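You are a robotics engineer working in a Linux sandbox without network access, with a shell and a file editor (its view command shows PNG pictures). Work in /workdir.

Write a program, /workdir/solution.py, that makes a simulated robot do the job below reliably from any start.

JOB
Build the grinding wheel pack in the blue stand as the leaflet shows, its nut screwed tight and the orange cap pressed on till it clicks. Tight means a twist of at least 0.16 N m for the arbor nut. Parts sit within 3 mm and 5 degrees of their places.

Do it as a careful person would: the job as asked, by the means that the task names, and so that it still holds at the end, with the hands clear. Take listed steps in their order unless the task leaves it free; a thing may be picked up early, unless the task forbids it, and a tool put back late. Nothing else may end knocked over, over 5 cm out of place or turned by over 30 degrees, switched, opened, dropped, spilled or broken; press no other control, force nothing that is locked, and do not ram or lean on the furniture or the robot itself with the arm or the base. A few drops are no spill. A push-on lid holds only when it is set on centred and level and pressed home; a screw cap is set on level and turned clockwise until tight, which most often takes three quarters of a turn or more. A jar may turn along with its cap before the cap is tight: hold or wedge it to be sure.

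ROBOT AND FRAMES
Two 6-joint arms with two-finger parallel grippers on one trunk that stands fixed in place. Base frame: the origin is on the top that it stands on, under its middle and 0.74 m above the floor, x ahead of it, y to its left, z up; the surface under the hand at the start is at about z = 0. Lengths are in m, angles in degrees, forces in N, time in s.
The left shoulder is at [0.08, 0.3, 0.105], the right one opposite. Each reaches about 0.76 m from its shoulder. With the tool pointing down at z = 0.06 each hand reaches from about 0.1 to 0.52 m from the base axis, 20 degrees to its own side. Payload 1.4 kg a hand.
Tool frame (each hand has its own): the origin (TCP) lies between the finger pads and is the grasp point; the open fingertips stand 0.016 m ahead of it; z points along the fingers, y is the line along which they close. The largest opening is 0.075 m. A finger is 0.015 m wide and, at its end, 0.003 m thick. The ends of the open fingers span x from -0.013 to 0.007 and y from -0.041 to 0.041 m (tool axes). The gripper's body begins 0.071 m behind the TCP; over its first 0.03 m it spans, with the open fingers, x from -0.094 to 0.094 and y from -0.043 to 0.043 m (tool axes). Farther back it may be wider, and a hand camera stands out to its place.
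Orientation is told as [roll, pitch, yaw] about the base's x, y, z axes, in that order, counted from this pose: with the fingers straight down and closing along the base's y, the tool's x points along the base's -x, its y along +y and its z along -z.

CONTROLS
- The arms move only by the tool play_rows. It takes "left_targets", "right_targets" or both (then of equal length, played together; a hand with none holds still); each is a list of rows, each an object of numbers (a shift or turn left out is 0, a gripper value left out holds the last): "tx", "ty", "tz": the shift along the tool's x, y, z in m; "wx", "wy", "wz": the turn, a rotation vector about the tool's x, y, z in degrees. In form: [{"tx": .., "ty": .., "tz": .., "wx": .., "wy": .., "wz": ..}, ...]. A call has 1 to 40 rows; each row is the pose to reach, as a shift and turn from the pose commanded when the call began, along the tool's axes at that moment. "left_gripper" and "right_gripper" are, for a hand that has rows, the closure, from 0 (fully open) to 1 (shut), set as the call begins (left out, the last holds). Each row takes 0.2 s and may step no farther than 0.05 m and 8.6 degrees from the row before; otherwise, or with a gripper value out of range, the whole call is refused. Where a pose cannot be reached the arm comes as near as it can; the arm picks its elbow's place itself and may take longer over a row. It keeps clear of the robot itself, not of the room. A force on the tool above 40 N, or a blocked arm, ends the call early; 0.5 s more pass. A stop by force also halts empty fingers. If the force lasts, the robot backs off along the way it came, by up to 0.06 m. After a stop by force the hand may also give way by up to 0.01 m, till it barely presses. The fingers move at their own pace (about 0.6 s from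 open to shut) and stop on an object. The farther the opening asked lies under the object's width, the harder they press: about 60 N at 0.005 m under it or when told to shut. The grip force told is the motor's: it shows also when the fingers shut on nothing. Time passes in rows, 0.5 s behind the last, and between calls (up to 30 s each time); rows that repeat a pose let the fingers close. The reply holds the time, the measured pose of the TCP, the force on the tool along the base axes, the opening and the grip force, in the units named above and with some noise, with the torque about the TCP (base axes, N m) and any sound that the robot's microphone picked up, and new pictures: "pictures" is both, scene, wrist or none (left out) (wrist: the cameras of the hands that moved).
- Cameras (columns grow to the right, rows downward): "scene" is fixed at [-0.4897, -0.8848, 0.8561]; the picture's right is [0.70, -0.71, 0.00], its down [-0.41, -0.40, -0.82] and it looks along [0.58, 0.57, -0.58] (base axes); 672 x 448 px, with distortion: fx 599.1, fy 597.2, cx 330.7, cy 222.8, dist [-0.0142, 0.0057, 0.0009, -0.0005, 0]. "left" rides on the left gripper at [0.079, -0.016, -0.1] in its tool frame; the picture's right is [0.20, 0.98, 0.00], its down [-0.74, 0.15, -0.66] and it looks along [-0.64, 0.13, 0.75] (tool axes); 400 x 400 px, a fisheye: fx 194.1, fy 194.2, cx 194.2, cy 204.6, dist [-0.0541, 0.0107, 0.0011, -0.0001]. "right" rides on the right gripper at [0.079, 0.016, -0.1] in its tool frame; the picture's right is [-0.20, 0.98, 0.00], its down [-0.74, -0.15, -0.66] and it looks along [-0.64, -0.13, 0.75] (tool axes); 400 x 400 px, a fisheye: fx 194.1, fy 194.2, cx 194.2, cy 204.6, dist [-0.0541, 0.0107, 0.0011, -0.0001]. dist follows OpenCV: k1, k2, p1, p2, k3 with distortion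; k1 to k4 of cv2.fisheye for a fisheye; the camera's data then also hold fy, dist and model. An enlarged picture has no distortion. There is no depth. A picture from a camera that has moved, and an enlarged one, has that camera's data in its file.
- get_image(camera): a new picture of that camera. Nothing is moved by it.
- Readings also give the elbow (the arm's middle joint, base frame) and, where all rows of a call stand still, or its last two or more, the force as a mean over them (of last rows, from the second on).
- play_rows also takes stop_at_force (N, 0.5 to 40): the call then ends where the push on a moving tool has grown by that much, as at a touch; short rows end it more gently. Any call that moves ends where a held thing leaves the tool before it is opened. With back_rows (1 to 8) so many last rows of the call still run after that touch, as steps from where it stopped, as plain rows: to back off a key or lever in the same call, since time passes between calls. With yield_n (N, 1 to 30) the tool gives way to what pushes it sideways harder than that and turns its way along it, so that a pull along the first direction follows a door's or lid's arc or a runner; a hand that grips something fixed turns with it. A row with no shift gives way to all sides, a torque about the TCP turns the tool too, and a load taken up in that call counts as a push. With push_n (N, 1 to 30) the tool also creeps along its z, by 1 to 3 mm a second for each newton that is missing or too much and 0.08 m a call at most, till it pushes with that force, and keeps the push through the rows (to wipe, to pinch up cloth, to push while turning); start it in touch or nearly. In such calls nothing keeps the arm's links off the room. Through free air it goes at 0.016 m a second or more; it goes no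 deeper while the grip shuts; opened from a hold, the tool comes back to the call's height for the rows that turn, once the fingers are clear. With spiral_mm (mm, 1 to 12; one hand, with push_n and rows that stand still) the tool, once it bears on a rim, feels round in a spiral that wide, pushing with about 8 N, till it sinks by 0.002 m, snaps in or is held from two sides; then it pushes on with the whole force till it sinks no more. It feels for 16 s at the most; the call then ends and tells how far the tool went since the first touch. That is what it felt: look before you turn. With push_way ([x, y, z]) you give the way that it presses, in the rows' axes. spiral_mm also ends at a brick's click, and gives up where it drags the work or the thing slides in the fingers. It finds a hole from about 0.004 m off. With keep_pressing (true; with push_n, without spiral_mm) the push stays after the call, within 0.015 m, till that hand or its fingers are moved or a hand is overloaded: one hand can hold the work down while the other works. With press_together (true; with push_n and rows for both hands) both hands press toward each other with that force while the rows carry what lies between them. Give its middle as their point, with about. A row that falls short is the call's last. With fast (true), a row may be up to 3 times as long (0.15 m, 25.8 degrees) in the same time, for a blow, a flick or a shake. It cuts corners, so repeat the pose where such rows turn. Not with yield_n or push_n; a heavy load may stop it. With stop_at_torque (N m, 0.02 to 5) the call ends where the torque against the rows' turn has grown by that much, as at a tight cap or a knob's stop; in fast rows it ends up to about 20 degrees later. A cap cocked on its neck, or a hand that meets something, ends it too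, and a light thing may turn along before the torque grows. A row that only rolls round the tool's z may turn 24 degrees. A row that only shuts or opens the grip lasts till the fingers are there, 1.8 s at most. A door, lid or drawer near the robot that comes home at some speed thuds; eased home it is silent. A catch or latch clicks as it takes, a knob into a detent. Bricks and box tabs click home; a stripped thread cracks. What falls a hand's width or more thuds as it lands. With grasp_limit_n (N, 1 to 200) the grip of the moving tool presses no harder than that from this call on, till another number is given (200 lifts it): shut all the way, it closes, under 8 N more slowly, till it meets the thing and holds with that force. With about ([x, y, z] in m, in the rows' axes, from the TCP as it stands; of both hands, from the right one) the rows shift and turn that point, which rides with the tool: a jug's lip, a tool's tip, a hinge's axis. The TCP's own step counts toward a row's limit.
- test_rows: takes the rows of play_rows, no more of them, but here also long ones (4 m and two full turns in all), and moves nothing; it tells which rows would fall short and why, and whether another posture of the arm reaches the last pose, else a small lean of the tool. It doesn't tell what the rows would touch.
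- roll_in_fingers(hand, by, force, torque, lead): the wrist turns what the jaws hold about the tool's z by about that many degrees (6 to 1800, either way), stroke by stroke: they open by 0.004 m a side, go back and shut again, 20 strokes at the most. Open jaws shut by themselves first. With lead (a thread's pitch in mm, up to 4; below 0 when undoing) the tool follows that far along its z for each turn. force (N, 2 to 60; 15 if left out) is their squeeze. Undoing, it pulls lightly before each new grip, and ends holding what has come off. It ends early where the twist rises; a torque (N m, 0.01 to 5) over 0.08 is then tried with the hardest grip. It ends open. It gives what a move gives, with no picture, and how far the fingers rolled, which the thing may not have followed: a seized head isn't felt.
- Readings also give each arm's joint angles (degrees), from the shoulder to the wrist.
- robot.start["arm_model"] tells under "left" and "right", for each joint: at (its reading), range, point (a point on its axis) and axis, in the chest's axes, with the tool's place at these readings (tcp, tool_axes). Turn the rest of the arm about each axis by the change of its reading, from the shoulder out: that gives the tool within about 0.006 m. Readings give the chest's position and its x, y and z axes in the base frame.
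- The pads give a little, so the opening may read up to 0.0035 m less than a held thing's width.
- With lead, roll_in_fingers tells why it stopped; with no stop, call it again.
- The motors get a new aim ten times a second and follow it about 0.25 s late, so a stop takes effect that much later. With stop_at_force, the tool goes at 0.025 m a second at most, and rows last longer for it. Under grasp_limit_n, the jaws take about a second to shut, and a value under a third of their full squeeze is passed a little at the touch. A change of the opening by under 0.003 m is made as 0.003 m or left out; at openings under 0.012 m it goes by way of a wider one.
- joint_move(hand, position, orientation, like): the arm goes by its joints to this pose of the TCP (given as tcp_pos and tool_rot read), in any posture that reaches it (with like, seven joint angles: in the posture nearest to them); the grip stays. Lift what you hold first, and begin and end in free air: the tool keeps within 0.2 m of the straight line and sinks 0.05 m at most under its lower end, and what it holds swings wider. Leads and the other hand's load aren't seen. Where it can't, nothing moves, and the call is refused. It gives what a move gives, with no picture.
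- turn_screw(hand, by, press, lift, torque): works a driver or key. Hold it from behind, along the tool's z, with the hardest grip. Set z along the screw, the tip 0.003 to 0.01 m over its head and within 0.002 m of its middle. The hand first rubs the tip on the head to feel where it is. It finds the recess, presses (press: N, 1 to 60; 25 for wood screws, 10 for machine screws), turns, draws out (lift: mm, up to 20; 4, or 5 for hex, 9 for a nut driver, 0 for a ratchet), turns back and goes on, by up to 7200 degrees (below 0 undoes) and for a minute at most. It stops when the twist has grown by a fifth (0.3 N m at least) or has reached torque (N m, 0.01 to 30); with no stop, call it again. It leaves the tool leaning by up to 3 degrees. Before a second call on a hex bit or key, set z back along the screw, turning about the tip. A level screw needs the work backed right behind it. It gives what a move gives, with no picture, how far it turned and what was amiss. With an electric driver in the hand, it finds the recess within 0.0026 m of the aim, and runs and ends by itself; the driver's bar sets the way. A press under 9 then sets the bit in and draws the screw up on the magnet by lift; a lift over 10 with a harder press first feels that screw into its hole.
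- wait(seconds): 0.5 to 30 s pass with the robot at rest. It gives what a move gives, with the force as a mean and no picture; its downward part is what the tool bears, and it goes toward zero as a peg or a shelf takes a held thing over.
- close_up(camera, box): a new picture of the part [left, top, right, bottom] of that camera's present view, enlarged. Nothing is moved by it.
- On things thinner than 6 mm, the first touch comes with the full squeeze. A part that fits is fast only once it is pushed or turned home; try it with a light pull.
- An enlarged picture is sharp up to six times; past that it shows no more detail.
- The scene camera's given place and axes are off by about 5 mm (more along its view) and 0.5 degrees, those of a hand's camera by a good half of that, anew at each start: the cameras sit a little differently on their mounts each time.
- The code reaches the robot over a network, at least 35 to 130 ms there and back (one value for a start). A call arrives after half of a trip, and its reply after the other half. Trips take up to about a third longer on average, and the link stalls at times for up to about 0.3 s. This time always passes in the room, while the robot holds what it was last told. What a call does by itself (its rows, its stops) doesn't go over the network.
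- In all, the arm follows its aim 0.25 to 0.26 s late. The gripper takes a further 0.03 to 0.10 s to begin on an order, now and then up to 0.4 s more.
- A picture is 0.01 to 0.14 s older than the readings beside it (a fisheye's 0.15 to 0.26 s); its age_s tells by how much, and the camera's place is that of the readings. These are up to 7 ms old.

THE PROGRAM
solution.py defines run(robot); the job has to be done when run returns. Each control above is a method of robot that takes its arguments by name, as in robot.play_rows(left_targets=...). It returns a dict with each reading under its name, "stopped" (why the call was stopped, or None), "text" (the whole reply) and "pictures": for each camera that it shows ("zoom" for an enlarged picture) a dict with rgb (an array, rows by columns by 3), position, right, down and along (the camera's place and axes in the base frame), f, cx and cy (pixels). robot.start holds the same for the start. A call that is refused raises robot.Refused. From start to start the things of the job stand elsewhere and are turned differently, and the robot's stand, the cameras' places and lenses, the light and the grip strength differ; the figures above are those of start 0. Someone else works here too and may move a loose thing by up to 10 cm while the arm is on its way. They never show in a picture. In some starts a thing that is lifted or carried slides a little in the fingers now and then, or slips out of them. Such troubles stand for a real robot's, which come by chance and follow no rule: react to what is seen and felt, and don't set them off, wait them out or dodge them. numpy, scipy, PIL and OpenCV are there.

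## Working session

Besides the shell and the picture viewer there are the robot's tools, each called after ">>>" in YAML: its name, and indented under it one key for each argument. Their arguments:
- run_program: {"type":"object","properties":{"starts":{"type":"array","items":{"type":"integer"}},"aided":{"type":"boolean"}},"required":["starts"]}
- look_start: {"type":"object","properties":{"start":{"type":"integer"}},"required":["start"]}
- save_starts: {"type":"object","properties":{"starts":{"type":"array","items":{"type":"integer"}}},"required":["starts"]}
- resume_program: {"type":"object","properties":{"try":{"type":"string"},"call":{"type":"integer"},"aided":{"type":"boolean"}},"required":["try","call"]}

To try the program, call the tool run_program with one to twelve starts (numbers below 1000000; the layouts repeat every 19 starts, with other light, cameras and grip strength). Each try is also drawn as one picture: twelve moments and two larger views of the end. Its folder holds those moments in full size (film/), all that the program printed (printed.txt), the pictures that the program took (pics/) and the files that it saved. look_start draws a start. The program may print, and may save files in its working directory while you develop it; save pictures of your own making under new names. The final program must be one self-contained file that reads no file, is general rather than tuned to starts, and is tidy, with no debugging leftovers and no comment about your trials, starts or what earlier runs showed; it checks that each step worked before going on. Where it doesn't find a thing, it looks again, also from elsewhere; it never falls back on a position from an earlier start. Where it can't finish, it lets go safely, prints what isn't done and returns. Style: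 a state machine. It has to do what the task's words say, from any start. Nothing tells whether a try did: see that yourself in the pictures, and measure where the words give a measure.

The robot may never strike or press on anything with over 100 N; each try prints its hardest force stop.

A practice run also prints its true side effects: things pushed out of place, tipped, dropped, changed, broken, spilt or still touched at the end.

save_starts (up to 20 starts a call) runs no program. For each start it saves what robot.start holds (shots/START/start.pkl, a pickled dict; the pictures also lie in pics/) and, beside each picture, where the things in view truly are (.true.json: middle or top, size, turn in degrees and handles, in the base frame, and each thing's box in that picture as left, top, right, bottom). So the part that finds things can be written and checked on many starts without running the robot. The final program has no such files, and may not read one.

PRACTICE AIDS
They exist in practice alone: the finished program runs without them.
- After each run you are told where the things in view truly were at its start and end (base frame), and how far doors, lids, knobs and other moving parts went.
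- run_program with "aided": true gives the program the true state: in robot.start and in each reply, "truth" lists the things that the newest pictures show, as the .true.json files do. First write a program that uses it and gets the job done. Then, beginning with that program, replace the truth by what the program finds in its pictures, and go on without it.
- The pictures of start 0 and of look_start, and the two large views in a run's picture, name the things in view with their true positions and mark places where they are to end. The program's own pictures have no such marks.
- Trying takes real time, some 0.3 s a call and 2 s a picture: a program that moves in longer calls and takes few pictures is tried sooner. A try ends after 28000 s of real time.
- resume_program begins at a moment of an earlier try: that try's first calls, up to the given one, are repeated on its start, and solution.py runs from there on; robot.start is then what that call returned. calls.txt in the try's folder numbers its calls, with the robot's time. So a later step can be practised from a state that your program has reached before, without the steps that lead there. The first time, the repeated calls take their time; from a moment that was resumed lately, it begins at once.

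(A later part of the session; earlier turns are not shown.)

```bash
cd /workdir/dev; ls; wc -l kin.py cam.py shapes.py things.py arm.py room.py see.py job.py debug.py; cat build.sh
```

```text
arm.py
build.sh
cal.pkl
cam.py
debug.py
edit.py
exp1.py
exp2.py
exp3.py
exp4.py
exp5.py
exphead.py
job.py
job_v1.py
kin.py
kin0.py
kinx.py
layouts.pkl
mkres.py
peek.py
res.py
room.py
see.py
self.pkl
shapes.py
shapes_old.py
shim.py
solution_040.py
solution_041.py
t1.py
t10.py
t11.py
t12.py
t13.py
t14.py
t15.py
t16.py
t17.py
t18.py
t19.py
t2.py
t20.py
t21.py
t22.py
t23.py
t24.py
t25.py
t26.py
t27.py
t28.py
t29.py
t3.py
t30.py
t31.py
t32.py
t33.py
t4.py
t40.py
t41.py
t42.py
t43.py
t44.py
t45.py
t46.py
t47.py
t48.py
t49.py
t5.py
t50.py
t51.py
t52.py
t53.py
t54.py
t55.py
t56.py
t6.py
t7.py
t8.py
t9.py
things.py
util.py
x1.py
x2.py
x3.py
x4.py
x5.py
x6.py
x7.py
  143 kin.py
   55 cam.py
  186 shapes.py
   66 things.py
  273 arm.py
  170 room.py
  157 see.py
  614 job.py
  109 debug.py
 1773 total
#!/bin/sh
cd /workdir/dev
cat kin.py cam.py shapes.py things.py arm.py room.py $( [ -f see.py ] && echo see.py ) job.py "$@" > ../solution.py
python -c "compile(open('../solution.py').read(),'solution.py','exec')"
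```

```bash
cd /workdir/dev; cat kin.py cam.py shapes.py things.py
```

```text
import collections
import contextlib
import enum
import heapq
import itertools

import cv2
import numpy as np
from scipy.optimize import least_squares
from scipy.spatial import ConvexHull
from scipy.spatial.transform import Rotation

UP = np.array([0.0, 0.0, 1.0])
TOOL_DOWN = np.diag([-1.0, 1.0, -1.0])


def unit(v):
    return v / np.linalg.norm(v, axis=-1, keepdims=True)


def level(heading):
    return np.stack([np.cos(heading), np.sin(heading), np.zeros_like(heading)], -1)


def rot(vector):
    return cv2.Rodrigues(np.asarray(vector, float))[0]


def rotvec(matrix):
    return cv2.Rodrigues(np.ascontiguousarray(matrix))[0].ravel()


def pose(rotation=np.eye(3), position=(0.0, 0.0, 0.0)):
    matrix = np.eye(4)
    matrix[:3, :3], matrix[:3, 3] = rotation, position
    return matrix


def inverse(matrix):
    return pose(matrix[:3, :3].T, -matrix[:3, :3].T @ matrix[:3, 3])


def apply(matrix, points):
    return np.asarray(points) @ matrix[:3, :3].T + matrix[:3, 3]


def nudge(placed, change):
    """The pose shifted and turned about its own origin, along the axes that it is given in."""
    return pose(rot(change[3:]) @ placed[:3, :3], placed[:3, 3] + change[:3])


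def difference(placed, base):
    return np.concatenate([placed[:3, 3] - base[:3, 3], rotvec(placed[:3, :3] @ base[:3, :3].T)])


def swing(source, target):
    """The least turn that takes one unit vector to another."""
    across = np.cross(source, target) + [1e-9, 0.0, 0.0]
    return rot(unit(across) * np.arctan2(np.linalg.norm(across), source @ target))


def unspun(placed):
    return pose(swing(UP, placed[:3, 2]), placed[:3, 3])


def on_table(placed):
    return pose(rot(UP * rotvec(placed[:3, :3])[2]), placed[:3, 3] * [1, 1, 0])


def tool_axes(heading, lean):
    """Fingers down, leaning by `lean` toward `heading`, closing level and across it (radians)."""
    return rot(UP * heading) @ rot([0.0, -lean, 0.0]) @ TOOL_DOWN


JOINT_POINTS = np.array([[0, 0, .0641], [.02, 0, .105], [.02, 0, .369], [.265, 0, .429], [.265, 0, .355], [.265, 0, .355]])
JOINT_AXES = np.array([[0, 0, 1], [0, 1, 0], [0, 1, 0], [0, 1, 0], [-1, 0, 0], [0, 0, -1]], float)
JOINT_ZERO = np.radians([0, 0, 90, 90, 90, 0])
# The elbow's range stops short of the stretched arm, where the joints answer too keenly to the tool's pose.
JOINT_LOW = np.radians([-148, -53, 38, -88, 2, -118]) - JOINT_ZERO
JOINT_HIGH = np.radians([148, 118, 175, 88, 178, 118]) - JOINT_ZERO
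TOOL_AT_ZERO = pose(TOOL_DOWN, [.221, 0, .1887])
BASES = {'left': np.array([.06, .3, 0]), 'right': np.array([.06, -.3, 0])}


def chain(side, q):
    frame, frames = pose(position=BASES[side]), []
    for point, axis, angle in zip(JOINT_POINTS, JOINT_AXES, q):
        turn = rot(axis * angle)
        frame = frame @ pose(turn, point - turn @ point)
        frames.append(frame)
    return frames


def fk(side, q):
    return chain(side, q)[-1] @ TOOL_AT_ZERO


def jacobian(side, q):
    frames = chain(side, q)
    tcp = (frames[-1] @ TOOL_AT_ZERO)[:3, 3]
    axes = np.array([frame[:3, :3] @ axis for frame, axis in zip(frames, JOINT_AXES)])
    points = np.array([apply(frame, point) for frame, point in zip(frames, JOINT_POINTS)])
    return np.vstack([np.cross(axes, tcp - points).T, axes.T])


def own_weight(q):
    """The torques (N m) that the arm's weight puts on its joints."""
    upper, fore, pitch = np.cumsum(q[1:4])
    hand = 0.8 * np.cos(q[4]) + 1.17
    wrist = -hand * np.sin(pitch)
    elbow = wrist + 5.36 * np.cos(fore) + 1.52 * np.sin(fore)
    return np.array([0.0, elbow + 8.97 * np.sin(upper), elbow, wrist, -0.8 * np.cos(pitch) * np.sin(q[4]), 0.0])


def ik(side, tool):
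    wrist = apply(tool, [-.044, 0, -.1663]) - BASES[side]
    q1 = np.arctan2(wrist[1], wrist[0])
    axes = rot(UP * -q1) @ tool[:3, :3]
    z = axes[:, 2]
    pitch = np.arctan2(-z[0], -z[2])
    q5 = -np.arcsin(np.clip(z[1], -1, 1))
    rest = rot([q5, 0, 0]) @ rot([0, -pitch, 0]) @ axes @ TOOL_DOWN
    q6 = -np.arctan2(rest[1, 0], rest[0, 0])
    ahead = np.hypot(wrist[0], wrist[1]) + .074 * np.sin(pitch) - .02
    above = wrist[2] + .074 * np.cos(pitch) - .105
    upper, fore, span = .264, np.hypot(.245, .06), np.hypot(ahead, above)
    if span >= upper + fore or span < .02:
        return None
    q2 = np.arctan2(ahead, above) - np.arccos((upper ** 2 + span ** 2 - fore ** 2) / (2 * upper * span))
    q3 = np.arccos((span ** 2 - upper ** 2 - fore ** 2) / (2 * upper * fore)) - np.arctan2(.245, .06)
    return np.array([q1, q2, q3, pitch - q2 - q3, q5, q6])


def margin(q):
    return -1.0 if q is None else float(np.min(np.minimum(q - JOINT_LOW, JOINT_HIGH - q)))


def read_pose(reply, side):
    return pose(Rotation.from_euler('xyz', reply[side + '_tool_rot'], degrees=True).as_matrix() @ TOOL_DOWN, reply[side + '_tcp_pos'])


def euler(tool):
    return [float(v) for v in Rotation.from_matrix(tool[:3, :3] @ TOOL_DOWN).as_euler('xyz', degrees=True)]


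class View:
    """A picture with its lens; `frame` is the camera's pose in the base frame."""

    def __init__(self, picture):
        self.rgb = np.ascontiguousarray(picture['rgb'], np.uint8)
        self.size = np.array(self.rgb.shape[1::-1])
        self.focal = np.array([picture['f'], picture.get('fy', picture['f'])])
        self.centre = np.array([picture['cx'], picture['cy']])
        self.model, self.dist = picture.get('model'), picture.get('dist')
        left, _, right = np.linalg.svd(np.array([picture['right'], picture['down'], picture['along']]).T)
        self.told = pose(left @ right, picture['position'])
        self.frame = self.told
        self.covers = []
        self.tone = cv2.GaussianBlur(self.rgb.astype(np.float32), (0, 0), 0.9)
        self.grain = 1.0 + 1.5 * float(np.median(np.linalg.norm(self.tone[2:] - self.tone[:-2], axis=2)))

    def _bend(self, angle):
        return angle * np.polyval([*self.dist[::-1], 1.0], angle ** 2)

    def pixels(self, points):
        """Where points, given in the camera's axes, show."""
        points = np.asarray(points, float)
        if self.model == 'fisheye':
            radius = np.linalg.norm(points[..., :2], axis=-1, keepdims=True) + 1e-12
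            flat = points[..., :2] / radius * self._bend(np.arctan2(radius, points[..., 2:]))
        else:
            flat = points[..., :2] / np.maximum(points[..., 2:], 1e-3)
        return flat * self.focal + self.centre

    def rays(self, pixels):
        """Unit lines of sight, in the camera's axes."""
        seen = (np.asarray(pixels, float) - self.centre) / self.focal
        if self.model == 'fisheye':
            radius = np.linalg.norm(seen, axis=-1, keepdims=True) + 1e-12
            angle = radius.copy()
            for _ in range(6):
                angle += radius - self._bend(angle)
            return np.concatenate([seen / radius * np.sin(angle), np.cos(angle)], -1)
        return unit(np.concatenate([seen, np.ones_like(seen[..., :1])], -1))

    def sample(self, at):
        at = np.asarray(at, np.float32)
        return cv2.remap(self.tone, at[..., 0], at[..., 1], cv2.INTER_LINEAR, borderMode=cv2.BORDER_REPLICATE)

    def zoom_box(self, points):
        """The smallest box whose enlargement shows these points (camera axes)."""
        flat = np.clip(points[:, :2] / np.maximum(points[:, 2:], 1e-3), -1.5, 1.5)
        low, high = flat.min(0), flat.max(0)
        corners = np.array([[x, y, 1.0] for x in (low[0], high[0]) for y in (low[1], high[1])])
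        at = self.pixels(corners)
        low, high = np.array([at[:2, 0].max(), at[::2, 1].max()]), np.array([at[2:, 0].min(), at[1::2, 1].min()])
        middle, half = (low + high) / 2, np.maximum((high - low) / 2, 12)
        return [int(v) for v in np.clip(np.round([middle - half, middle + half]), 0, self.size).ravel()]


# ---------------------------------------------------------------- solids, and fitting them to a picture

class Turned:
    """A solid of revolution about z, from its section: (radius, height) in mm, anticlockwise."""

    def __init__(self, section, tint=(0, 0, 0), lift=0.0):
        self.tint = np.array(tint, float)
        self.corner = np.array(section, float) / 1000 + [0.0, lift]
        self.step = np.roll(self.corner, -1, 0) - self.corner
        self.length = np.linalg.norm(self.step, axis=1)
        self.normal = self.step[:, ::-1] * [1, -1] / self.length[:, None]

    def hit(self, eye, rays):
        """How far along each ray from the eye the solid begins."""
        nr, nz = self.normal.T
        rest = (self.normal * self.corner).sum(1) - nz * eye[2]
        rise = rays[:, 2:] * nz
        a = nr ** 2 * (rays[:, :2] ** 2).sum(1, keepdims=True) - rise ** 2 + 1e-18
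        b = nr ** 2 * (rays[:, :2] @ eye[:2])[:, None] + rest * rise
        c = nr ** 2 * (eye[:2] @ eye[:2]) - rest ** 2
        root = np.sqrt(np.maximum(b * b - a * c, 0))
        far = np.stack([(-b - root) / a, (-b + root) / a])
        r = np.hypot(eye[0] + far * rays[:, :1], eye[1] + far * rays[:, 1:2]) - self.corner[:, 0]
        z = eye[2] + far * rays[:, 2:] - self.corner[:, 1]
        along = (r * self.step[:, 0] + z * self.step[:, 1]) / self.length ** 2
        real = (np.abs(r * nr + z * nz) < 1e-6) & (along >= 0) & (along <= 1) & (far > 0)
        return np.where(real, far, np.inf).min((0, 2))

    def edges(self, eye, spacing):
        """Points on the rims and flanks that may show, with their tangents."""
        bearing, distance = np.arctan2(eye[1], eye[0]), np.hypot(*eye[:2]) + 1e-9
        for k, (radius, height) in enumerate(self.corner):
            if radius > 0:
                out = level(np.linspace(0, 2 * np.pi, max(12, int(2 * np.pi * radius / spacing)), endpoint=False))
                sight = np.stack([out @ eye - radius, np.full(len(out), eye[2] - height)], 1)
                out = out[(sight @ self.normal[k - 1] > 0) | (sight @ self.normal[k] > 0)]
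                yield out * radius + UP * height, np.cross(UP, out)
            nr, nz = self.normal[k]
            cosine = (nr * radius + nz * (height - eye[2])) / (nr * distance) if abs(nr) > 0.1 else 2
            count = int(self.length[k] / spacing)
            if abs(cosine) < 1 and 2 * radius + self.step[k, 0] > 0 and count:
                section = self.corner[k] + self.step[k] * (np.arange(count)[:, None] + 0.5) / count
                for sign in (1, -1):
                    plane = np.array([level(bearing + sign * np.arccos(cosine)), UP])
                    yield section @ plane, np.tile(unit(self.step[k] @ plane), (count, 1))


class Hull:
    """A convex solid: all that lies within `rounding` of the hull of its corners (mm)."""

    def __init__(self, corners, tint=(0, 0, 0), rounding=0.0):
        self.tint, self.rounding = np.array(tint, float), rounding / 1000
        self.corners = np.array(corners, float) / 1000
        hull = ConvexHull(self.corners)
        self.planes = hull.equations
        self.seams = [(a, b, self.corners[np.intersect1d(hull.simplices[a], hull.simplices[b])])
                      for a, others in enumerate(hull.neighbors) for b in others
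                      if a < b and not np.allclose(self.planes[a], self.planes[b])]

    def hit(self, eye, rays):
        slope = rays @ self.planes[:, :3].T + 1e-12
        far = (0.7 * self.rounding - self.planes @ [*eye, 1.0]) / slope
        enters, leaves = np.where(slope < 0, far, 0).max(1), np.where(slope > 0, far, np.inf).min(1)
        return np.where(enters < leaves, enters, np.inf)

    def edges(self, eye, spacing):
        faces_eye = self.planes @ [*eye, 1.0] > self.rounding
        for a, b, (start, end) in self.seams:
            if faces_eye[a] != faces_eye[b]:
                out = unit(np.cross(eye - start, end - start))
                out *= np.sign(out @ (start - self.corners.mean(0)))
                count = max(1, int(np.linalg.norm(end - start) / spacing))
                spots = (np.arange(count)[:, None] + 0.5) / count
                yield start + spots * (end - start) + out * self.rounding, np.tile(unit(end - start), (count, 1))


def box_corners(low, high):
    return np.array(list(itertools.product(*zip(low, high))), float)


def depths(solids, placed, rays):
    """For each solid, placed in the camera's frame, how far along each ray it begins."""
    eye = inverse(placed)[:3, 3]
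    return np.array([solid.hit(eye, rays @ placed[:3, :3]) for solid in solids])


def nearest_solid(solids, placed, rays):
    far = depths(solids, placed, rays)
    return np.where(np.isfinite(far.min(0)), far.argmin(0), -1)


def contour(view, solids, placed, pixel_spacing=4.0):
    """The edge points that show: model points, pixels, normals, the change of tint across, and which are borders."""
    sight = view.rays(view.size / 2 + np.array([[0, 0], [1, 0], [0, 1]]))
    pixel = np.linalg.norm(placed[:3, 3]) * np.linalg.norm(sight[1:] - sight[0], axis=1).mean()
    pieces = [piece for solid in solids for piece in solid.edges(inverse(placed)[:3, 3], pixel_spacing * pixel)]
    points, tangents = (np.concatenate(column) for column in zip(*pieces))
    seen = apply(placed, points)
    at = view.pixels(seen)
    shows = np.all((at > 3) & (at < view.size - 4), 1)
    for cover, where in [(solids, placed), *view.covers]:
        shows[shows] = depths(cover, where, unit(seen[shows])).min(0) > np.linalg.norm(seen[shows], axis=1) - 0.0003
    points, at = points[shows], at[shows]
    way = view.pixels(apply(placed, points + 1e-4 * tangents[shows])) - at
    normal = unit(way[:, ::-1] * [-1, 1] + 1e-12)
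    aside = max(1.0, 0.0012 / pixel) * normal
    before, after = (nearest_solid(solids, placed, view.rays(at + side * aside)) for side in (-1, 1))
    tints = np.array([solid.tint for solid in solids] + [np.zeros(3)])
    change = tints[before] - tints[after]
    return points, at, normal, change, change.any(1) | ((before < 0) != (after < 0))


def chroma(colours):
    return (colours - colours.mean(-1, keepdims=True)) / (colours.mean(-1, keepdims=True) + 10)


def edge_candidates(view, at, normal, tint, reach):
    """Along each normal: where the picture has edges, and how well each suits the expected change of tint."""
    offsets = np.arange(-reach, reach + 1)
    line = at[:, None] + offsets[:, None] * normal[:, None]
    colours = sum(view.sample(line + side * normal[:, None, ::-1] * [1, -1]) for side in (-1.5, 0, 1.5)) / 3
    fall = colours[:, :-2] - colours[:, 2:]
    slope = np.linalg.norm(fall, axis=2)
    tinted = tint.any(1)
    slope[tinted] = 0.1 * slope[tinted] + np.maximum((fall[tinted] * unit(tint[tinted])[:, None]).sum(2), 0)
    left, mid, right = slope[:, :-2], slope[:, 1:-1], slope[:, 2:]
    where = offsets[2:-2] + np.clip((right - left) / (2 * np.maximum(2 * mid - left - right, 1e-6)), -0.5, 0.5)
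    contrast = mid / (colours[:, 2:-2].mean(2) + 20)
    hued = np.ptp(tint, axis=1) > 0
    hue = (chroma(colours[hued]) * unit(tint[hued])[:, None]).sum(2)
    contrast[hued] = 0.3 * contrast[hued] + np.maximum(hue[:, :-4] - hue[:, 4:], 0)
    strength = ((mid > left) & (mid >= right)) * mid ** 2 / (mid ** 2 + view.grain ** 2)
    return where, strength * contrast / (contrast.max(1, keepdims=True) + 1e-9)


Fit = collections.namedtuple('Fit', 'placed information match')


def fit_edges(view, solids, prior, doubt, widths, placed):
    """Pull the solids' edges onto the picture's, from coarse to fine. Poses are in the camera's frame."""
    firmness = np.linalg.inv(doubt)
    is_round = all(isinstance(solid, Turned) for solid in solids)
    for width in widths:
        found = contour(view, solids, placed, 3.0 if width < 3 else 5.0)
        if width > 3:
            found = [column[found[-1]] for column in found]
        points, at, normal, tint, border = found
        if border.sum() < 12:
            return Fit(placed, firmness, 0.0)
        where, strength = edge_candidates(view, at, normal, tint, int(2.5 * width + 4))
        for _ in range(4):
            seen = apply(placed, points)
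            now = view.pixels(seen)
            shift = np.stack([((view.pixels(seen + step) - now) * normal).sum(1) for step in 1e-5 * np.eye(3)], 1) / 1e-5
            slopes = np.hstack([shift, np.cross(seen - placed[:3, 3], shift)])
            gap = where - ((now - at) * normal).sum(1, keepdims=True)
            pull = strength * np.exp(-gap ** 2 / (2 * width ** 2))
            miss = (pull ** 2 * gap).sum(1) / ((pull ** 2).sum(1) + 1e-12)
            trust = pull.max(1) / (pull.max(1) + 0.2)
            weight = trust * np.where(border, 1.0, 0.5) / (2 * width) ** 2
            information = slopes.T @ (slopes * weight[:, None])
            pulled = slopes.T @ (weight * miss) - firmness @ difference(placed, prior)
            spin = np.concatenate([np.zeros(3), placed[:3, 2]]) * (1e4 if is_round else 0.0)
            placed = nudge(placed, np.linalg.solve(information + firmness + np.outer(spin, spin), pulled))
    return Fit(placed, information, float(pull.max(1)[border].mean()))


def slide_over(view, solids, placed, span):
    """Slide the solids' borders over the picture, up to `span` metres: the best contrast met, and the pose there."""
    _, at, normal, tint, border = contour(view, solids, placed, 9.0)
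    if border.sum() < 8:
        return 0.0, placed
    at, normal, tint = at[border], normal[border], tint[border]
    stride = max(2.0, np.ptp(at, axis=0).mean() / 30)
    count = int(min(span / np.linalg.norm(placed[:3, 3]) * view.focal[0] / stride, 20)) + 1
    shifts = stride * np.array(list(itertools.product(range(-count, count + 1), repeat=2)))
    before, after = (view.sample(shifts[:, None] + at + side * stride * normal) for side in (-1, 1))
    fall = (before - after) / ((before + after).mean(2, keepdims=True) / 2 + 20)
    hued = np.ptp(tint, axis=1) > 0
    fall[:, hued] = (chroma(before) - chroma(after))[:, hued]
    contrast = np.where(tint.any(1), (fall * unit(tint + 1e-9)).sum(2), 0.5 * np.linalg.norm(fall, axis=2))
    scores = (contrast / (np.abs(contrast) + 0.25)).mean(1)
    sight = view.rays(view.pixels(placed[:3, 3]) + shifts[scores.argmax()])
    return float(scores.max()), pose(swing(unit(placed[:3, 3]), sight)) @ placed


# ---------------------------------------------------------------- the things of the job

def ring(inner, outer, low, high):
    return [(inner, low), (outer, low), (outer, high), (inner, high)]


class Part:
    """A piece of the pack. Its origin is the middle of its underside; measures are given in mm.

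    `seat` is its height in the finished pack, `pinch` how high up its side the fingertips hold it.
    """

    def __init__(self, name, radius, height, seat, pinch, hue, *sections, weight=0.3, lean=30):
        self.name, self.hue, self.sections, self.weight, self.lean = name, hue, sections, weight, lean
        self.radius, self.height, self.seat, self.pinch = np.array([radius, height, seat, pinch]) / 1000
        self.solids = self.lifted(0.0)

    def lifted(self, lift):
        return [Turned(*section, lift=lift) for section in self.sections]

    def outline(self, spare):
        rim = level(np.arange(8) * np.pi / 4) * (self.radius + spare)
        return np.concatenate([rim - UP * spare / 2, rim + UP * (self.height + spare / 2)])


RED, BLUE, YELLOW, GOLD = (2, -1, -1), (-1, -1, 2), (1, 1, -2), (1, 0.3, -1.3)
GREEN, PURPLE, ORANGE, SLATE, DARK = (-1.5, 2, -0.5), (1, -2, 1), (1, 0, -1), (0, -1, 1), (-1, -1, -1)
WHITE = (1, 1, 1)
ARBOR = Part('arbor', 20, 156, 25, 95, None,
             ([(0, 0), (13, 0), (14.8, 2), (14.8, 20), (20, 20), (20, 39.7), (9.9, 39.7), (9.9, 130.5),
               (7.9, 133), (7.9, 154), (6, 156), (0, 156)],), weight=4.7)
NUT = Part('arbor nut', 20, 12, 159, 3, None, (ring(8.3, 19.8, 0.5, 11.7), DARK), lean=24)
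CAP = Part('orange cap', 13, 15, 173.5, 4, 26, ([(0, 0), (12.9, 0), (12.9, 13.2), (11.1, 15), (0, 15)], ORANGE), lean=10)
PACK = [
    ARBOR,
    Part('first red spacer', 16, 10, 65, 2, 2, (ring(10.1, 16.1, 0.5, 9.5), RED), lean=38),
    Part('gold flat wheel', 29, 10, 75, 2, 41, (ring(20.1, 29, 0.3, 9.7), GOLD), (ring(10.3, 20.1, 0.3, 9.7),), lean=36),
    Part('blue spacer', 16, 15, 85, 4, 228, (ring(10.1, 16.1, 0.5, 14.5), BLUE)),
    Part('green bevel wheel', 28, 12, 100, 1, 130,
         ([(20.1, 0), (28, 0), (28, 5.8), (22.5, 12), (20.1, 12)], GREEN), (ring(10.4, 20.1, 0, 12),)),
    Part('second red spacer', 16, 10, 112, 2, 2, (ring(10.1, 16.1, 0.5, 9.5), RED)),
    Part('purple cup wheel', 29, 17, 122, 7, 282,
         ([(22.4, 6), (24.8, 6), (29, 14.1), (29, 17), (22.2, 17)], PURPLE), (ring(10.5, 22.4, 0, 6),)),
    Part('yellow spacer', 16, 22, 128, 13, 53, (ring(10.1, 16.1, 0.5, 21.5), YELLOW)),
    Part('brass washer', 19, 8, 150, 1.5, 40, (ring(10.4, 18.8, 0.3, 7.7), GOLD)),
    NUT,
    CAP,
]
STAND = [Hull(box_corners([-67, -67, 6.5], [67, 67, 17]), SLATE, 3),
         Turned([(0, 20), (30, 20), (30, 44.8), (15.1, 44.8), (15.1, 24), (0, 24)], SLATE)]
PACK_COVER = [Turned(ring(0, 36, 45, 190))]
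STAND_CORNERS = box_corners([-0.085, -0.085, 0], [0.085, 0.085, 0.03])
SOCKET_TOP, SHAFT_TOP, ARBOR_TIP, SHAFT_RADIUS, BOARD_TOP = 0.045, 0.155, 0.181, 0.01, 0.008
BOARD = [Hull(box_corners([-86.5, -129, 1], [86.5, 129, 7]), WHITE, 1)]
LEAFLET = [Hull([(x + z / 2, y, z) for x, y, z in box_corners([0, -210, 0], [3, 210, 265])], WHITE)]
STAND_HUE, DUSTER_HUE = 216, 46
PEGS = np.array([[x, y, 0.008] for x in (-0.043, 0.043) for y in (-0.085, 0.0, 0.085)])
FINGER = (np.array([(7, 0, 16), (7, 2.7, 16), (7, 7.7, -12), (7, 0, -12), (-4, 0, 16), (-15, 0, 4), (-26.3, 0, -12)]),
          np.array([(7, 7.7, -12), (7, 0, -12), (-26.3, 0, -12), (7, 26, -55), (7, 0, -55), (-56, 0, -55)]))
PALM = [Hull(box_corners([-100, -55, -200], [8, 55, -60]))]


def fingers(gap, rounding=0.0):
    return [Hull((piece + [0, 500 * gap, 0]) * [1, side, 1], DARK, rounding) for side in (1, -1) for piece in FINGER]
```

```bash
cd /workdir/dev; cat arm.py room.py
```

```text
# ---------------------------------------------------------------- one arm

class Setback(Exception):
    """A step did not go as it should."""


class NoWay(Setback):
    """A move was not made, or not all of it, for want of reach or room."""


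class Lost(Setback):
    """A part is not where it was believed to be."""


FULL_GAP = 0.075
STIFFNESS = np.array([80.0, 80.0, 80.0, 10.0, 10.0, 10.0])
DRAG = np.radians([[-0.55, -0.5, -1.35, -1.3, -1.15, -0.85], [0.55, 0.65, 1.0, 1.3, 1.15, 0.85]])
DRAG_GROWTH = np.array([0.0, 0.11, 0.0, 0.0, 0.0, 0.0])
# An arm's errors: the joints' offsets, their give under weight, their backlash, and the camera's seat.
ERROR_MEAN = np.concatenate([np.zeros(6), np.radians([0, .04, .14, 0, .15, 0, .15, .07, .05, .07, .11, .11]), np.zeros(6)])
ERROR_SPREAD = np.concatenate([np.radians([1.5, .8, .8, 2, 2, 3.5, .001, .03, .05, .1, .15, .001] + [.05] * 6),
                               [.004] * 3, [.006] * 3])


def bend(errors, q):
    return errors[:6] + errors[6:12] * own_weight(q)


def true_joints(errors, reading, command):
    return reading + bend(errors, reading) + errors[12:18] * np.clip((reading - command) / DRAG[1], -1, 1)


class Arm:
    """Moves one arm by its true joint angles, leading each joint by as much as its friction holds it back."""

    def __init__(self, robot, side):
        self.robot, self.side = robot, side
        self.lens = View(robot.start['pictures'][side])
        self.told_mount = inverse(read_pose(robot.start, side)) @ self.lens.told
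        self.errors, self.drag = ERROR_MEAN.copy(), DRAG.copy()
        self.part = self.hold = self.other = None
        self._read(robot.start)
        self.command = self.reading

    def _read(self, reply):
        self.reply = reply
        self.reading = ik(self.side, read_pose(reply, self.side))
        self.gap = reply[self.side + '_finger_gap']

    @property
    def q(self):
        return true_joints(self.errors, self.reading, self.command)

    @property
    def tool(self):
        return fk(self.side, self.q)

    @property
    def load(self):
        return self.tool @ self.hold

    @property
    def mount(self):
        return nudge(self.told_mount, self.errors[18:])

    @property
    def lead(self):
        return self.command + bend(self.errors, self.reading) - self.q - self.strain(self.q)

    def strain(self, q, push=np.zeros(3)):
        """How far the command has to lead to bear the held part and to push it with this force."""
        weight, lever = (self.part.weight, fk(self.side, q)[:3, :3] @ self.hold[:3, 3]) if self.part else (0.0, np.zeros(3))
        force = push + UP * weight
        return np.concatenate([force, np.cross(lever, force)]) @ jacobian(self.side, q) / STIFFNESS

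    def bearing(self, point):
        return float(np.arctan2(*(point - BASES[self.side])[1::-1]))

    def carrying(self, target, turn=0.0):
        return carrying(self.side, self.hold, target, turn)

    def _ask(self, control, **arguments):
        try:
            return getattr(self.robot, control)(**arguments)
        except self.robot.Refused as refusal:
            raise NoWay(str(refusal)) from refusal

    def anchor(self):
        """Command the pose that the arm is in, so that the command is known again."""
        tool, self.command = fk(self.side, self.reading), self.reading
        with contextlib.suppress(NoWay):
            self._read(self._ask('joint_move', hand=self.side, position=tool[:3, 3].tolist(), orientation=euler(tool),
                                 like=self.reply[self.side + '_joint angles']))

    def _rows(self, commands):
        moves = [inverse(fk(self.side, self.command)) @ fk(self.side, q) for q in commands]
        return {self.side + '_targets': [
            dict(zip(('tx', 'ty', 'tz', 'wx', 'wy', 'wz'), [*move[:3, 3].tolist(), *np.degrees(rotvec(move[:3, :3])).tolist()]))
            for move in moves]}

    def can_follow(self, path):
        """Whether the robot would let the arm go this way, and settle at its end from any side."""
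        leads = [DRAG[1] * [a, b, c, c, a, a] for a, b, c in itertools.product((1, -1), repeat=3)]
        path = [*path[::-1][::len(path) // 25 + 1][::-1], *(path[-1] + leads)]
        return 'short' not in self._ask('test_rows', **self._rows([q - bend(self.errors, q) for q in path]))['text']

    def play(self, commands, gap=None, **options):
        steps = []
        for before, after in zip([self.command, *commands], commands):
            steps += joint_line(self.side, before, after, 0.04, np.radians(7))
        if gap is not None:
            options[self.side + '_gripper'] = float(np.clip(1 - gap / FULL_GAP, 0, 1))
        for first in range(0, len(steps), 40):
            reply = self._ask('play_rows', **self._rows(steps[first:first + 40]), **options)
            self._read(reply)
            self.command = steps[first:first + 40][-1]
            if reply['stopped'] or 'leant' in reply['text']:
                self.other._read(reply)
                self.other.anchor()
                self.anchor()
                raise Setback(reply['stopped'] or 'the arm touched something')
            if 'out of reach' in reply['text']:
                behind = np.abs(self.command - self.reading).max()
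                self.anchor()
                if behind > 0.06:
                    raise NoWay('a pose was out of reach')

    def follow(self, path, gap=None, rest=1, free=True, insist=False, push=np.zeros(3), **options):
        """Go through these joint angles, a row each. A move through free air also teaches the joints' drag."""
        start, lead, commands = self.q, self.lead, []
        held_back = lead * insist
        before_last = [start, *path][-2]
        path = [*path[:-1], *(before_last + share * (path[-1] - before_last) for share in (0.6, 0.9, 1.0))]
        for before, q in zip([start, *path], path):
            drag = self.drag * (1 + DRAG_GROWTH * np.abs(own_weight(q)))
            lead = np.clip(lead + 10 * (q - before), np.minimum(drag[0], held_back), np.maximum(drag[1], held_back))
            commands.append(q + lead - bend(self.errors, q) + self.strain(q, push))
        self.play(commands + commands[-1:] * rest, gap, **options)
        if free:
            sliding = lead / drag >= 1
            self.drag = DRAG * np.clip(self.drag / DRAG * (1 + 0.5 * sliding * (self.lead / drag - 1)), 0.5, 1.6)

    def glide(self, tool, step=0.008, **options):
        self.follow(straight(self.side, self.tool, tool, step), **options)

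    def settle(self, tool, across, upright, **options):
        """Close in on a pose until the hand is within these distances of it."""
        for attempt in range(6):
            miss = difference(tool, self.tool)
            if np.hypot(*miss[:2]) < across and abs(miss[2]) < upright and np.linalg.norm(miss[3:]) < max(0.015, 5 * across):
                break
            if attempt and np.linalg.norm(miss[:3]) > 0.004 + 0.012 / attempt:
                raise Setback('something holds the hand back')
            self.glide(tool, insist=True, **options)

    def grip(self, gap, force=200):
        self.play([self.command] * 5, gap, grasp_limit_n=force)

    def _view(self, control, name, **arguments):
        """A picture, taken once the hand has come to rest."""
        for _ in range(4):
            view = View(self._ask(control, camera=self.side, **arguments)['pictures'][name])
            if np.linalg.norm(difference(view.told, fk(self.side, self.reading) @ self.told_mount)[:3]) < 0.002:
                break
            self._read(self._ask('wait', seconds=0.5))
        view.frame = self.tool @ self.mount
        view.covers = [(fingers(self.gap, 1.0) + PALM, inverse(self.mount))]
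        return view

    def picture(self):
        return self._view('get_image', self.side)

    def zoom(self, points):
        """An enlarged picture of these points of the room."""
        return self._view('close_up', 'zoom', box=self.lens.zoom_box(apply(inverse(self.tool @ self.mount), points)))


def carrying(side, hold, target, turn):
    """The tool's pose that puts a held part at `target`, the hand turned by `turn` from straight outward."""
    axis, bearing = hold[:3, 2], np.arctan2(*(target[:3, 3] - BASES[side])[1::-1])
    axes = tool_axes(bearing + turn, np.arctan2(-axis[0], -axis[2]))
    axes = swing(axes @ axis, target[:3, 2]) @ axes
    return pose(axes, target[:3, 3] - axes @ hold[:3, 3])


def joint_line(side, start, end, shift, turn):
    halves = np.array([difference(fk(side, (start + end) / 2), fk(side, q)) for q in (start, end)])
    count = 2 * max(np.linalg.norm(halves[:, :3], axis=1).max() / shift, np.linalg.norm(halves[:, 3:], axis=1).max() / turn)
    return list(np.linspace(start, end, int(count) + 2)[1:])


def reach(side, tool):
    q = ik(side, tool)
    if margin(q) < 0.02:
        raise NoWay('a pose is out of reach')
    return q


def straight(side, start, end, step):
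    change = difference(end, start)
    count = int(max(np.linalg.norm(change[:3]) / step, np.linalg.norm(change[3:]) / 0.07)) + 1
    return [reach(side, nudge(start, change * k / count)) for k in range(1, count + 1)]


def spread(shift, turn):
    return np.diag(np.concatenate([np.broadcast_to(shift, 3), np.broadcast_to(turn, 3)]) ** 2)


COARSE_TO_FINE = (20, 12, 6, 3, 1.5, 1)


def locate(view, solids, guess, doubt, widths=(10, 6, 3, 1.5, 1)):
    """Fit solids whose pose in the room is about `guess`; `doubt` is its covariance along the room's axes."""
    axes, into_view = np.kron(np.eye(2), view.frame[:3, :3]), inverse(view.frame)
    tilts = [np.zeros(3), *(0.38 * level(np.arange(8) * np.pi / 4) if doubt[3, 3] > 0.04 else [])]
    starts = [slide_over(view, solids, into_view @ guess @ pose(rot(tilt)), 3 * np.sqrt(doubt[0, 0])) for tilt in tilts]
    starts[1:] = sorted(starts[1:], key=lambda start: -start[0])[:2]
    attempts = [(widths, start) for _, start in starts] + [(widths[-3:], starts[0][1]), (widths[-3:], into_view @ guess)]
    fit = max((fit_edges(view, solids, into_view @ guess, axes.T @ doubt @ axes, *attempt) for attempt in attempts),
              key=lambda fit: fit.match)
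    return Fit(view.frame @ fit.placed, axes @ fit.information @ axes.T, fit.match)


class Calibration:
    """Finds the arms' errors and the stand's place from what the hand cameras see of the stand and the fingers."""

    def __init__(self, arms):
        self.arms, self.stand, self.sightings = arms, None, []

    def _note(self, arm, view, fit, floor, of_stand):
        axes = np.kron(np.eye(2), view.frame[:3, :3])
        doubt = np.linalg.inv(axes.T @ fit.information @ axes + np.eye(6)) * 9 + floor
        self.sightings.append((arm, arm.reading, arm.command, inverse(view.frame) @ fit.placed,
                               np.linalg.inv(np.linalg.cholesky(doubt)), of_stand))
        self._solve()

    def see_fingers(self, arm):
        view = arm.zoom(apply(arm.tool, box_corners([-0.004, -0.046, 0.0], [0.012, 0.046, 0.022])))
        view.covers = []
        fit = locate(view, fingers(arm.gap), arm.tool, spread(0.004, 0.002))
        if fit.match > 0.5:
            self._note(arm, view, fit, spread(0.0002, 0.02), False)
        return fit.match > 0.5

    def see_stand(self, arm, guess):
        view = arm.zoom(apply(guess, STAND_CORNERS))
        fit = locate(view, STAND, guess, spread(0.02, 0.08), COARSE_TO_FINE)
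        if fit.match > 0.55:
            self.stand = guess if self.stand is None else self.stand
            self._note(arm, view, fit, spread(0.0007, 0.002), True)
        return fit.match > 0.55

    def _solve(self):
        def unpack(x):
            errors = {arm: ERROR_MEAN + ERROR_SPREAD * share for arm, share in zip(self.arms, np.split(x[3:], 2))}
            return errors, nudge(self.stand, 0.1 * np.array([x[0], x[1], 0, 0, 0, x[2]]))

        def misfit(x):
            errors, stand = unpack(x)
            rows = [x]
            for arm, reading, command, seen, weight, of_stand in self.sightings:
                expected = inverse(nudge(arm.told_mount, errors[arm][18:]))
                if of_stand:
                    expected = expected @ inverse(fk(arm.side, true_joints(errors[arm], reading, command))) @ stand
                rows.append(weight @ difference(seen, expected))
            return np.concatenate(rows)

        first = np.concatenate([np.zeros(3)] + [(arm.errors - ERROR_MEAN) / ERROR_SPREAD for arm in self.arms])
        errors, self.stand = unpack(least_squares(misfit, first, loss='soft_l1', f_scale=2.5, max_nfev=6).x)
        for arm in self.arms:
            arm.errors = errors[arm]


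# ---------------------------------------------------------------- keeping clear of things

Block = collections.namedtuple('Block', 'placed half is_round')


def cuboid(placed, low, high):
    low, high = np.array(low), np.array(high)
    return Block(placed @ pose(position=(low + high) / 2), (high - low) / 2, False)


def column(placed, radius, low, high):
    return cuboid(placed, [-radius, -radius, low], [radius, radius, high])._replace(is_round=True)


def gap_to(block, point):
    return float(np.linalg.norm(np.maximum(np.abs(apply(inverse(block.placed), point)) - block.half, 0)))


def top(block):
    return block.placed[2, 3] + np.abs(block.placed[2, :3]) @ block.half


def raised(placed, height):
    return pose(position=UP * height) @ placed


def ball_row(start, end, radius, count):
    return np.column_stack([np.linspace(start, end, count), np.full(count, radius)])


def hand_balls(side, gap):
    """Balls (x, y, z, radius) that cover the hand, the more loosely the farther they are from the fingertips."""
    balls = [ball_row([85, 20 if side == 'right' else -20, -112], [10, 0, -120], 21, 4),
             ball_row([-44, 0, -125], [-44, 0, -170], 44, 2)]
    balls += [ball_row([-84, y, z], [0, y, z], 14, 5) for y in (-33, -11, 11, 33) for z in (-83, -100)]
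    for z, thick, radius in ((16, 3, 0), (12, 3.5, 0.5), (6, 4.5, 1.5), (-2, 6, 3), (-12, 8, 4), (-25, 13, 5), (-40, 19, 5), (-58, 26, 5)):
        for y in np.outer([1, -1], 500 * gap + np.array([radius, thick])).ravel():
            balls.append(ball_row([7, y, z], [z - 20, y, z], radius, min(6, 2 + (16 - z) // 4)))
    return np.concatenate(balls) / 1000


def load_balls(part, hold):
    if part is ARBOR:
        balls = ball_row(UP * 0.018, UP * 0.14, 0.02, 7)
    else:
        rim = level(np.arange(8) * np.pi / 4) * (part.radius - part.height / 3) + UP * part.height / 2
        balls = np.column_stack([rim, np.full(8, part.height / 2)])
    return move_balls(hold, balls)


def move_balls(placed, balls):
    return np.column_stack([apply(placed, balls[:, :3]), balls[:, 3]])


LINK_BALLS = [ball_row([0.02, 0, 0.25], [0.02, 0, 0.369], 0.05, 3), ball_row([0.06, 0, 0.42], [0.265, 0, 0.429], 0.047, 6),
              ball_row([0.31, 0, 0.36], [0.34, 0, 0.355], 0.042, 2)]
SURROUNDINGS = [cuboid(np.eye(4), [-1, -2, -1], [2, 2, 0]), column(np.eye(4), 0.048, 0, 0.1),
                column(pose(rot([0, -0.31, 0]), UP * 0.08), 0.028, 0, 0.7)]
SURROUNDINGS += [column(pose(position=base), 0.055, 0, 0.123) for base in BASES.values()]
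SURROUNDINGS += [cuboid(pose(position=base), [-0.06, -0.092, 0], [0.036, 0.092, 0.05]) for base in BASES.values()]


class Space:
    """The free space of one arm among these blocks."""

    def __init__(self, side, blocks, hand):
        self.side, self.hand = side, hand
        self.into = np.array([inverse(block.placed)[:3] for block in blocks])
        self.half = np.array([block.half for block in blocks])[:, :, None]
        self.is_round = np.array([block.is_round for block in blocks])

    def clearance(self, q):
        return self.gaps(q).min() if margin(q) > 0.05 else -1.0

    def gaps(self, q):
        """The arm's distance to each block, and last the hand's distance to its own upper arm."""
        frames = chain(self.side, q)
        hand = move_balls(frames[-1] @ TOOL_AT_ZERO, self.hand)
        shoulder, elbow = apply(frames[1], JOINT_POINTS[1:3])
        upper, away = elbow - shoulder, hand[:, :3] - shoulder
        away -= np.outer(np.clip(away @ upper / (upper @ upper), 0, 1), upper)
        off_own_arm = (np.linalg.norm(away, axis=1) - hand[:, 3]).min() - 0.042
        return np.append(self.distances(np.concatenate([hand, *map(move_balls, frames[1:], LINK_BALLS)])), off_own_arm)

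    def distances(self, balls):
        local = np.abs(self.into[:, :, :3] @ balls[:, :3].T + self.into[:, :, 3:])
        local[self.is_round, 0] = np.hypot(local[self.is_round, 0], local[self.is_round, 1])
        local[self.is_round, 1] = 0.0
        beyond = local - self.half
        outside = np.maximum(beyond, 0)
        distance = np.sqrt((outside * outside).sum(1)) + np.minimum(beyond.max(1), 0)
        return (distance - balls[:, 3]).min(1)

    def room_at(self, tool):
        return self.clearance(ik(self.side, tool))

    def _stopovers(self, q):
        tool = fk(self.side, q)
        poses = [raised(tool, lift) for lift in (0.03, 0.08, 0.14)]
        poses.append(pose(tool_axes(q[0], 0.55), [*tool[:2, 3], 0.23]))
        poses += [pose(tool_axes(q[0], 0.5), BASES[self.side] + level(q[0]) * out + UP * height)
                  for out, height in ((0.22, 0.14), (0.25, 0.25), (0.35, 0.26))]
        scattered = [near for near in np.random.default_rng(0).normal(q, 0.3, (100, 6)) if 0.08 < fk(self.side, near)[2, 3] < 0.3]
        return [way for way in [*(ik(self.side, tool) for tool in poses), *scattered] if self.clearance(way) > 0.012]

    def route(self, start, goal):
        """Joint angles that lead from start to goal, by the shortest free way over some stopovers."""
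        ends = np.array([fk(self.side, q)[:3, 3] for q in (start, goal)])
        rooms = np.array([np.minimum(gaps, max(gaps.min(), 0.0)) - 0.002 for gaps in map(self.gaps, (start, goal))])

        def is_free(first, last):
            """The farther from both ends of the route, the more room is asked for."""
            for q in joint_line(self.side, first, last, 0.012, 0.1):
                away = np.linalg.norm(fk(self.side, q)[:3, 3] - ends, axis=1, keepdims=True)
                if np.any(self.gaps(q) < np.minimum(0.02, (rooms + 0.1 * away).min(0))):
                    return False
            return True

        if is_free(start, goal):
            return joint_line(self.side, start, goal, 0.03, 0.09)
        nodes = np.array([start, goal, *(way for q in (start, goal, (start + goal) / 2) for way in self._stopovers(q))])
        lengths = np.linalg.norm((nodes[:, None] - nodes) * [1, 1, 1, 0.5, 0.3, 0.2], axis=2) + 0.1
        queue, reached = [(0.0, 0.0, [0])], set()
        while queue:
            _, gone, way = heapq.heappop(queue)
            if way[-1] in reached or len(way) > 1 and not is_free(*nodes[way[-2:]]):
                continue
            if way[-1] == 1:
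                return [q for a, b in zip(way, way[1:]) for q in joint_line(self.side, nodes[a], nodes[b], 0.03, 0.09)]
            reached.add(way[-1])
            for node, length in enumerate(gone + lengths[way[-1]]):
                heapq.heappush(queue, (length + lengths[node, 1], length, way + [node]))
        raise NoWay('there is no free way')


def grasp_pose(part, heading, lean, lift=0.0):
    """The tool's pose in the frame of a part that it holds with the fingers' lowest corner just short of the axis."""
    axes = tool_axes(heading, lean)
    corner = axes @ [0.007, 0.0, 0.016]
    return pose(axes, UP * (part.pinch + lift) - level(heading) * np.interp(lean, [0, 0.7], [0.005, 0.001]) - corner)


def board_blocks(placed):
    pegs = [column(placed @ pose(position=peg), 0.01, -0.01, 0.005) for peg in PEGS]
    return [cuboid(placed, [-0.0875, -0.13, -0.01], [0.0875, 0.13, BOARD_TOP]), *pegs]


def holder_block(board, arbor):
    return cuboid(pose(board[:3, :3], arbor[:3, 3] * [1, 1, 0]), [-0.03, -0.03, 0], [0.03, 0.03, 0.029])


def leaflet_blocks(placed):
    """`placed` is the middle of the leaflet's front foot."""
    return [cuboid(placed, [0, -0.21, -0.01], [0.19, 0.21, 0.015]), cuboid(unspun(placed), [0.26, -2, -1], [1, 2, 1]),
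            cuboid(placed @ pose(rot([0, np.arctan(0.5), 0])), [0, -0.21, 0], [0.03, 0.21, 0.3])]


def part_blocks(part, placed):
    if part is ARBOR:
        return [column(placed, part.radius, 0, 0.04), column(placed, SHAFT_RADIUS, 0, part.height)]
    return [column(placed, part.radius, 0, part.height)]


def stand_blocks(placed, mounted):
    blocks = [cuboid(placed, [-0.07, -0.07, 0], [0.07, 0.07, 0.02]), column(placed, 0.03, 0, SOCKET_TOP)]
    blocks += [cuboid(unspun(placed), [-1, side - 0.4, -1], [1, side + 0.4, 1]) for side in (-1, 1)]
    return blocks + [column(placed, block.half[0], 0, top(block)) for part in mounted
                     for block in part_blocks(part, raised(placed, part.seat))]
```

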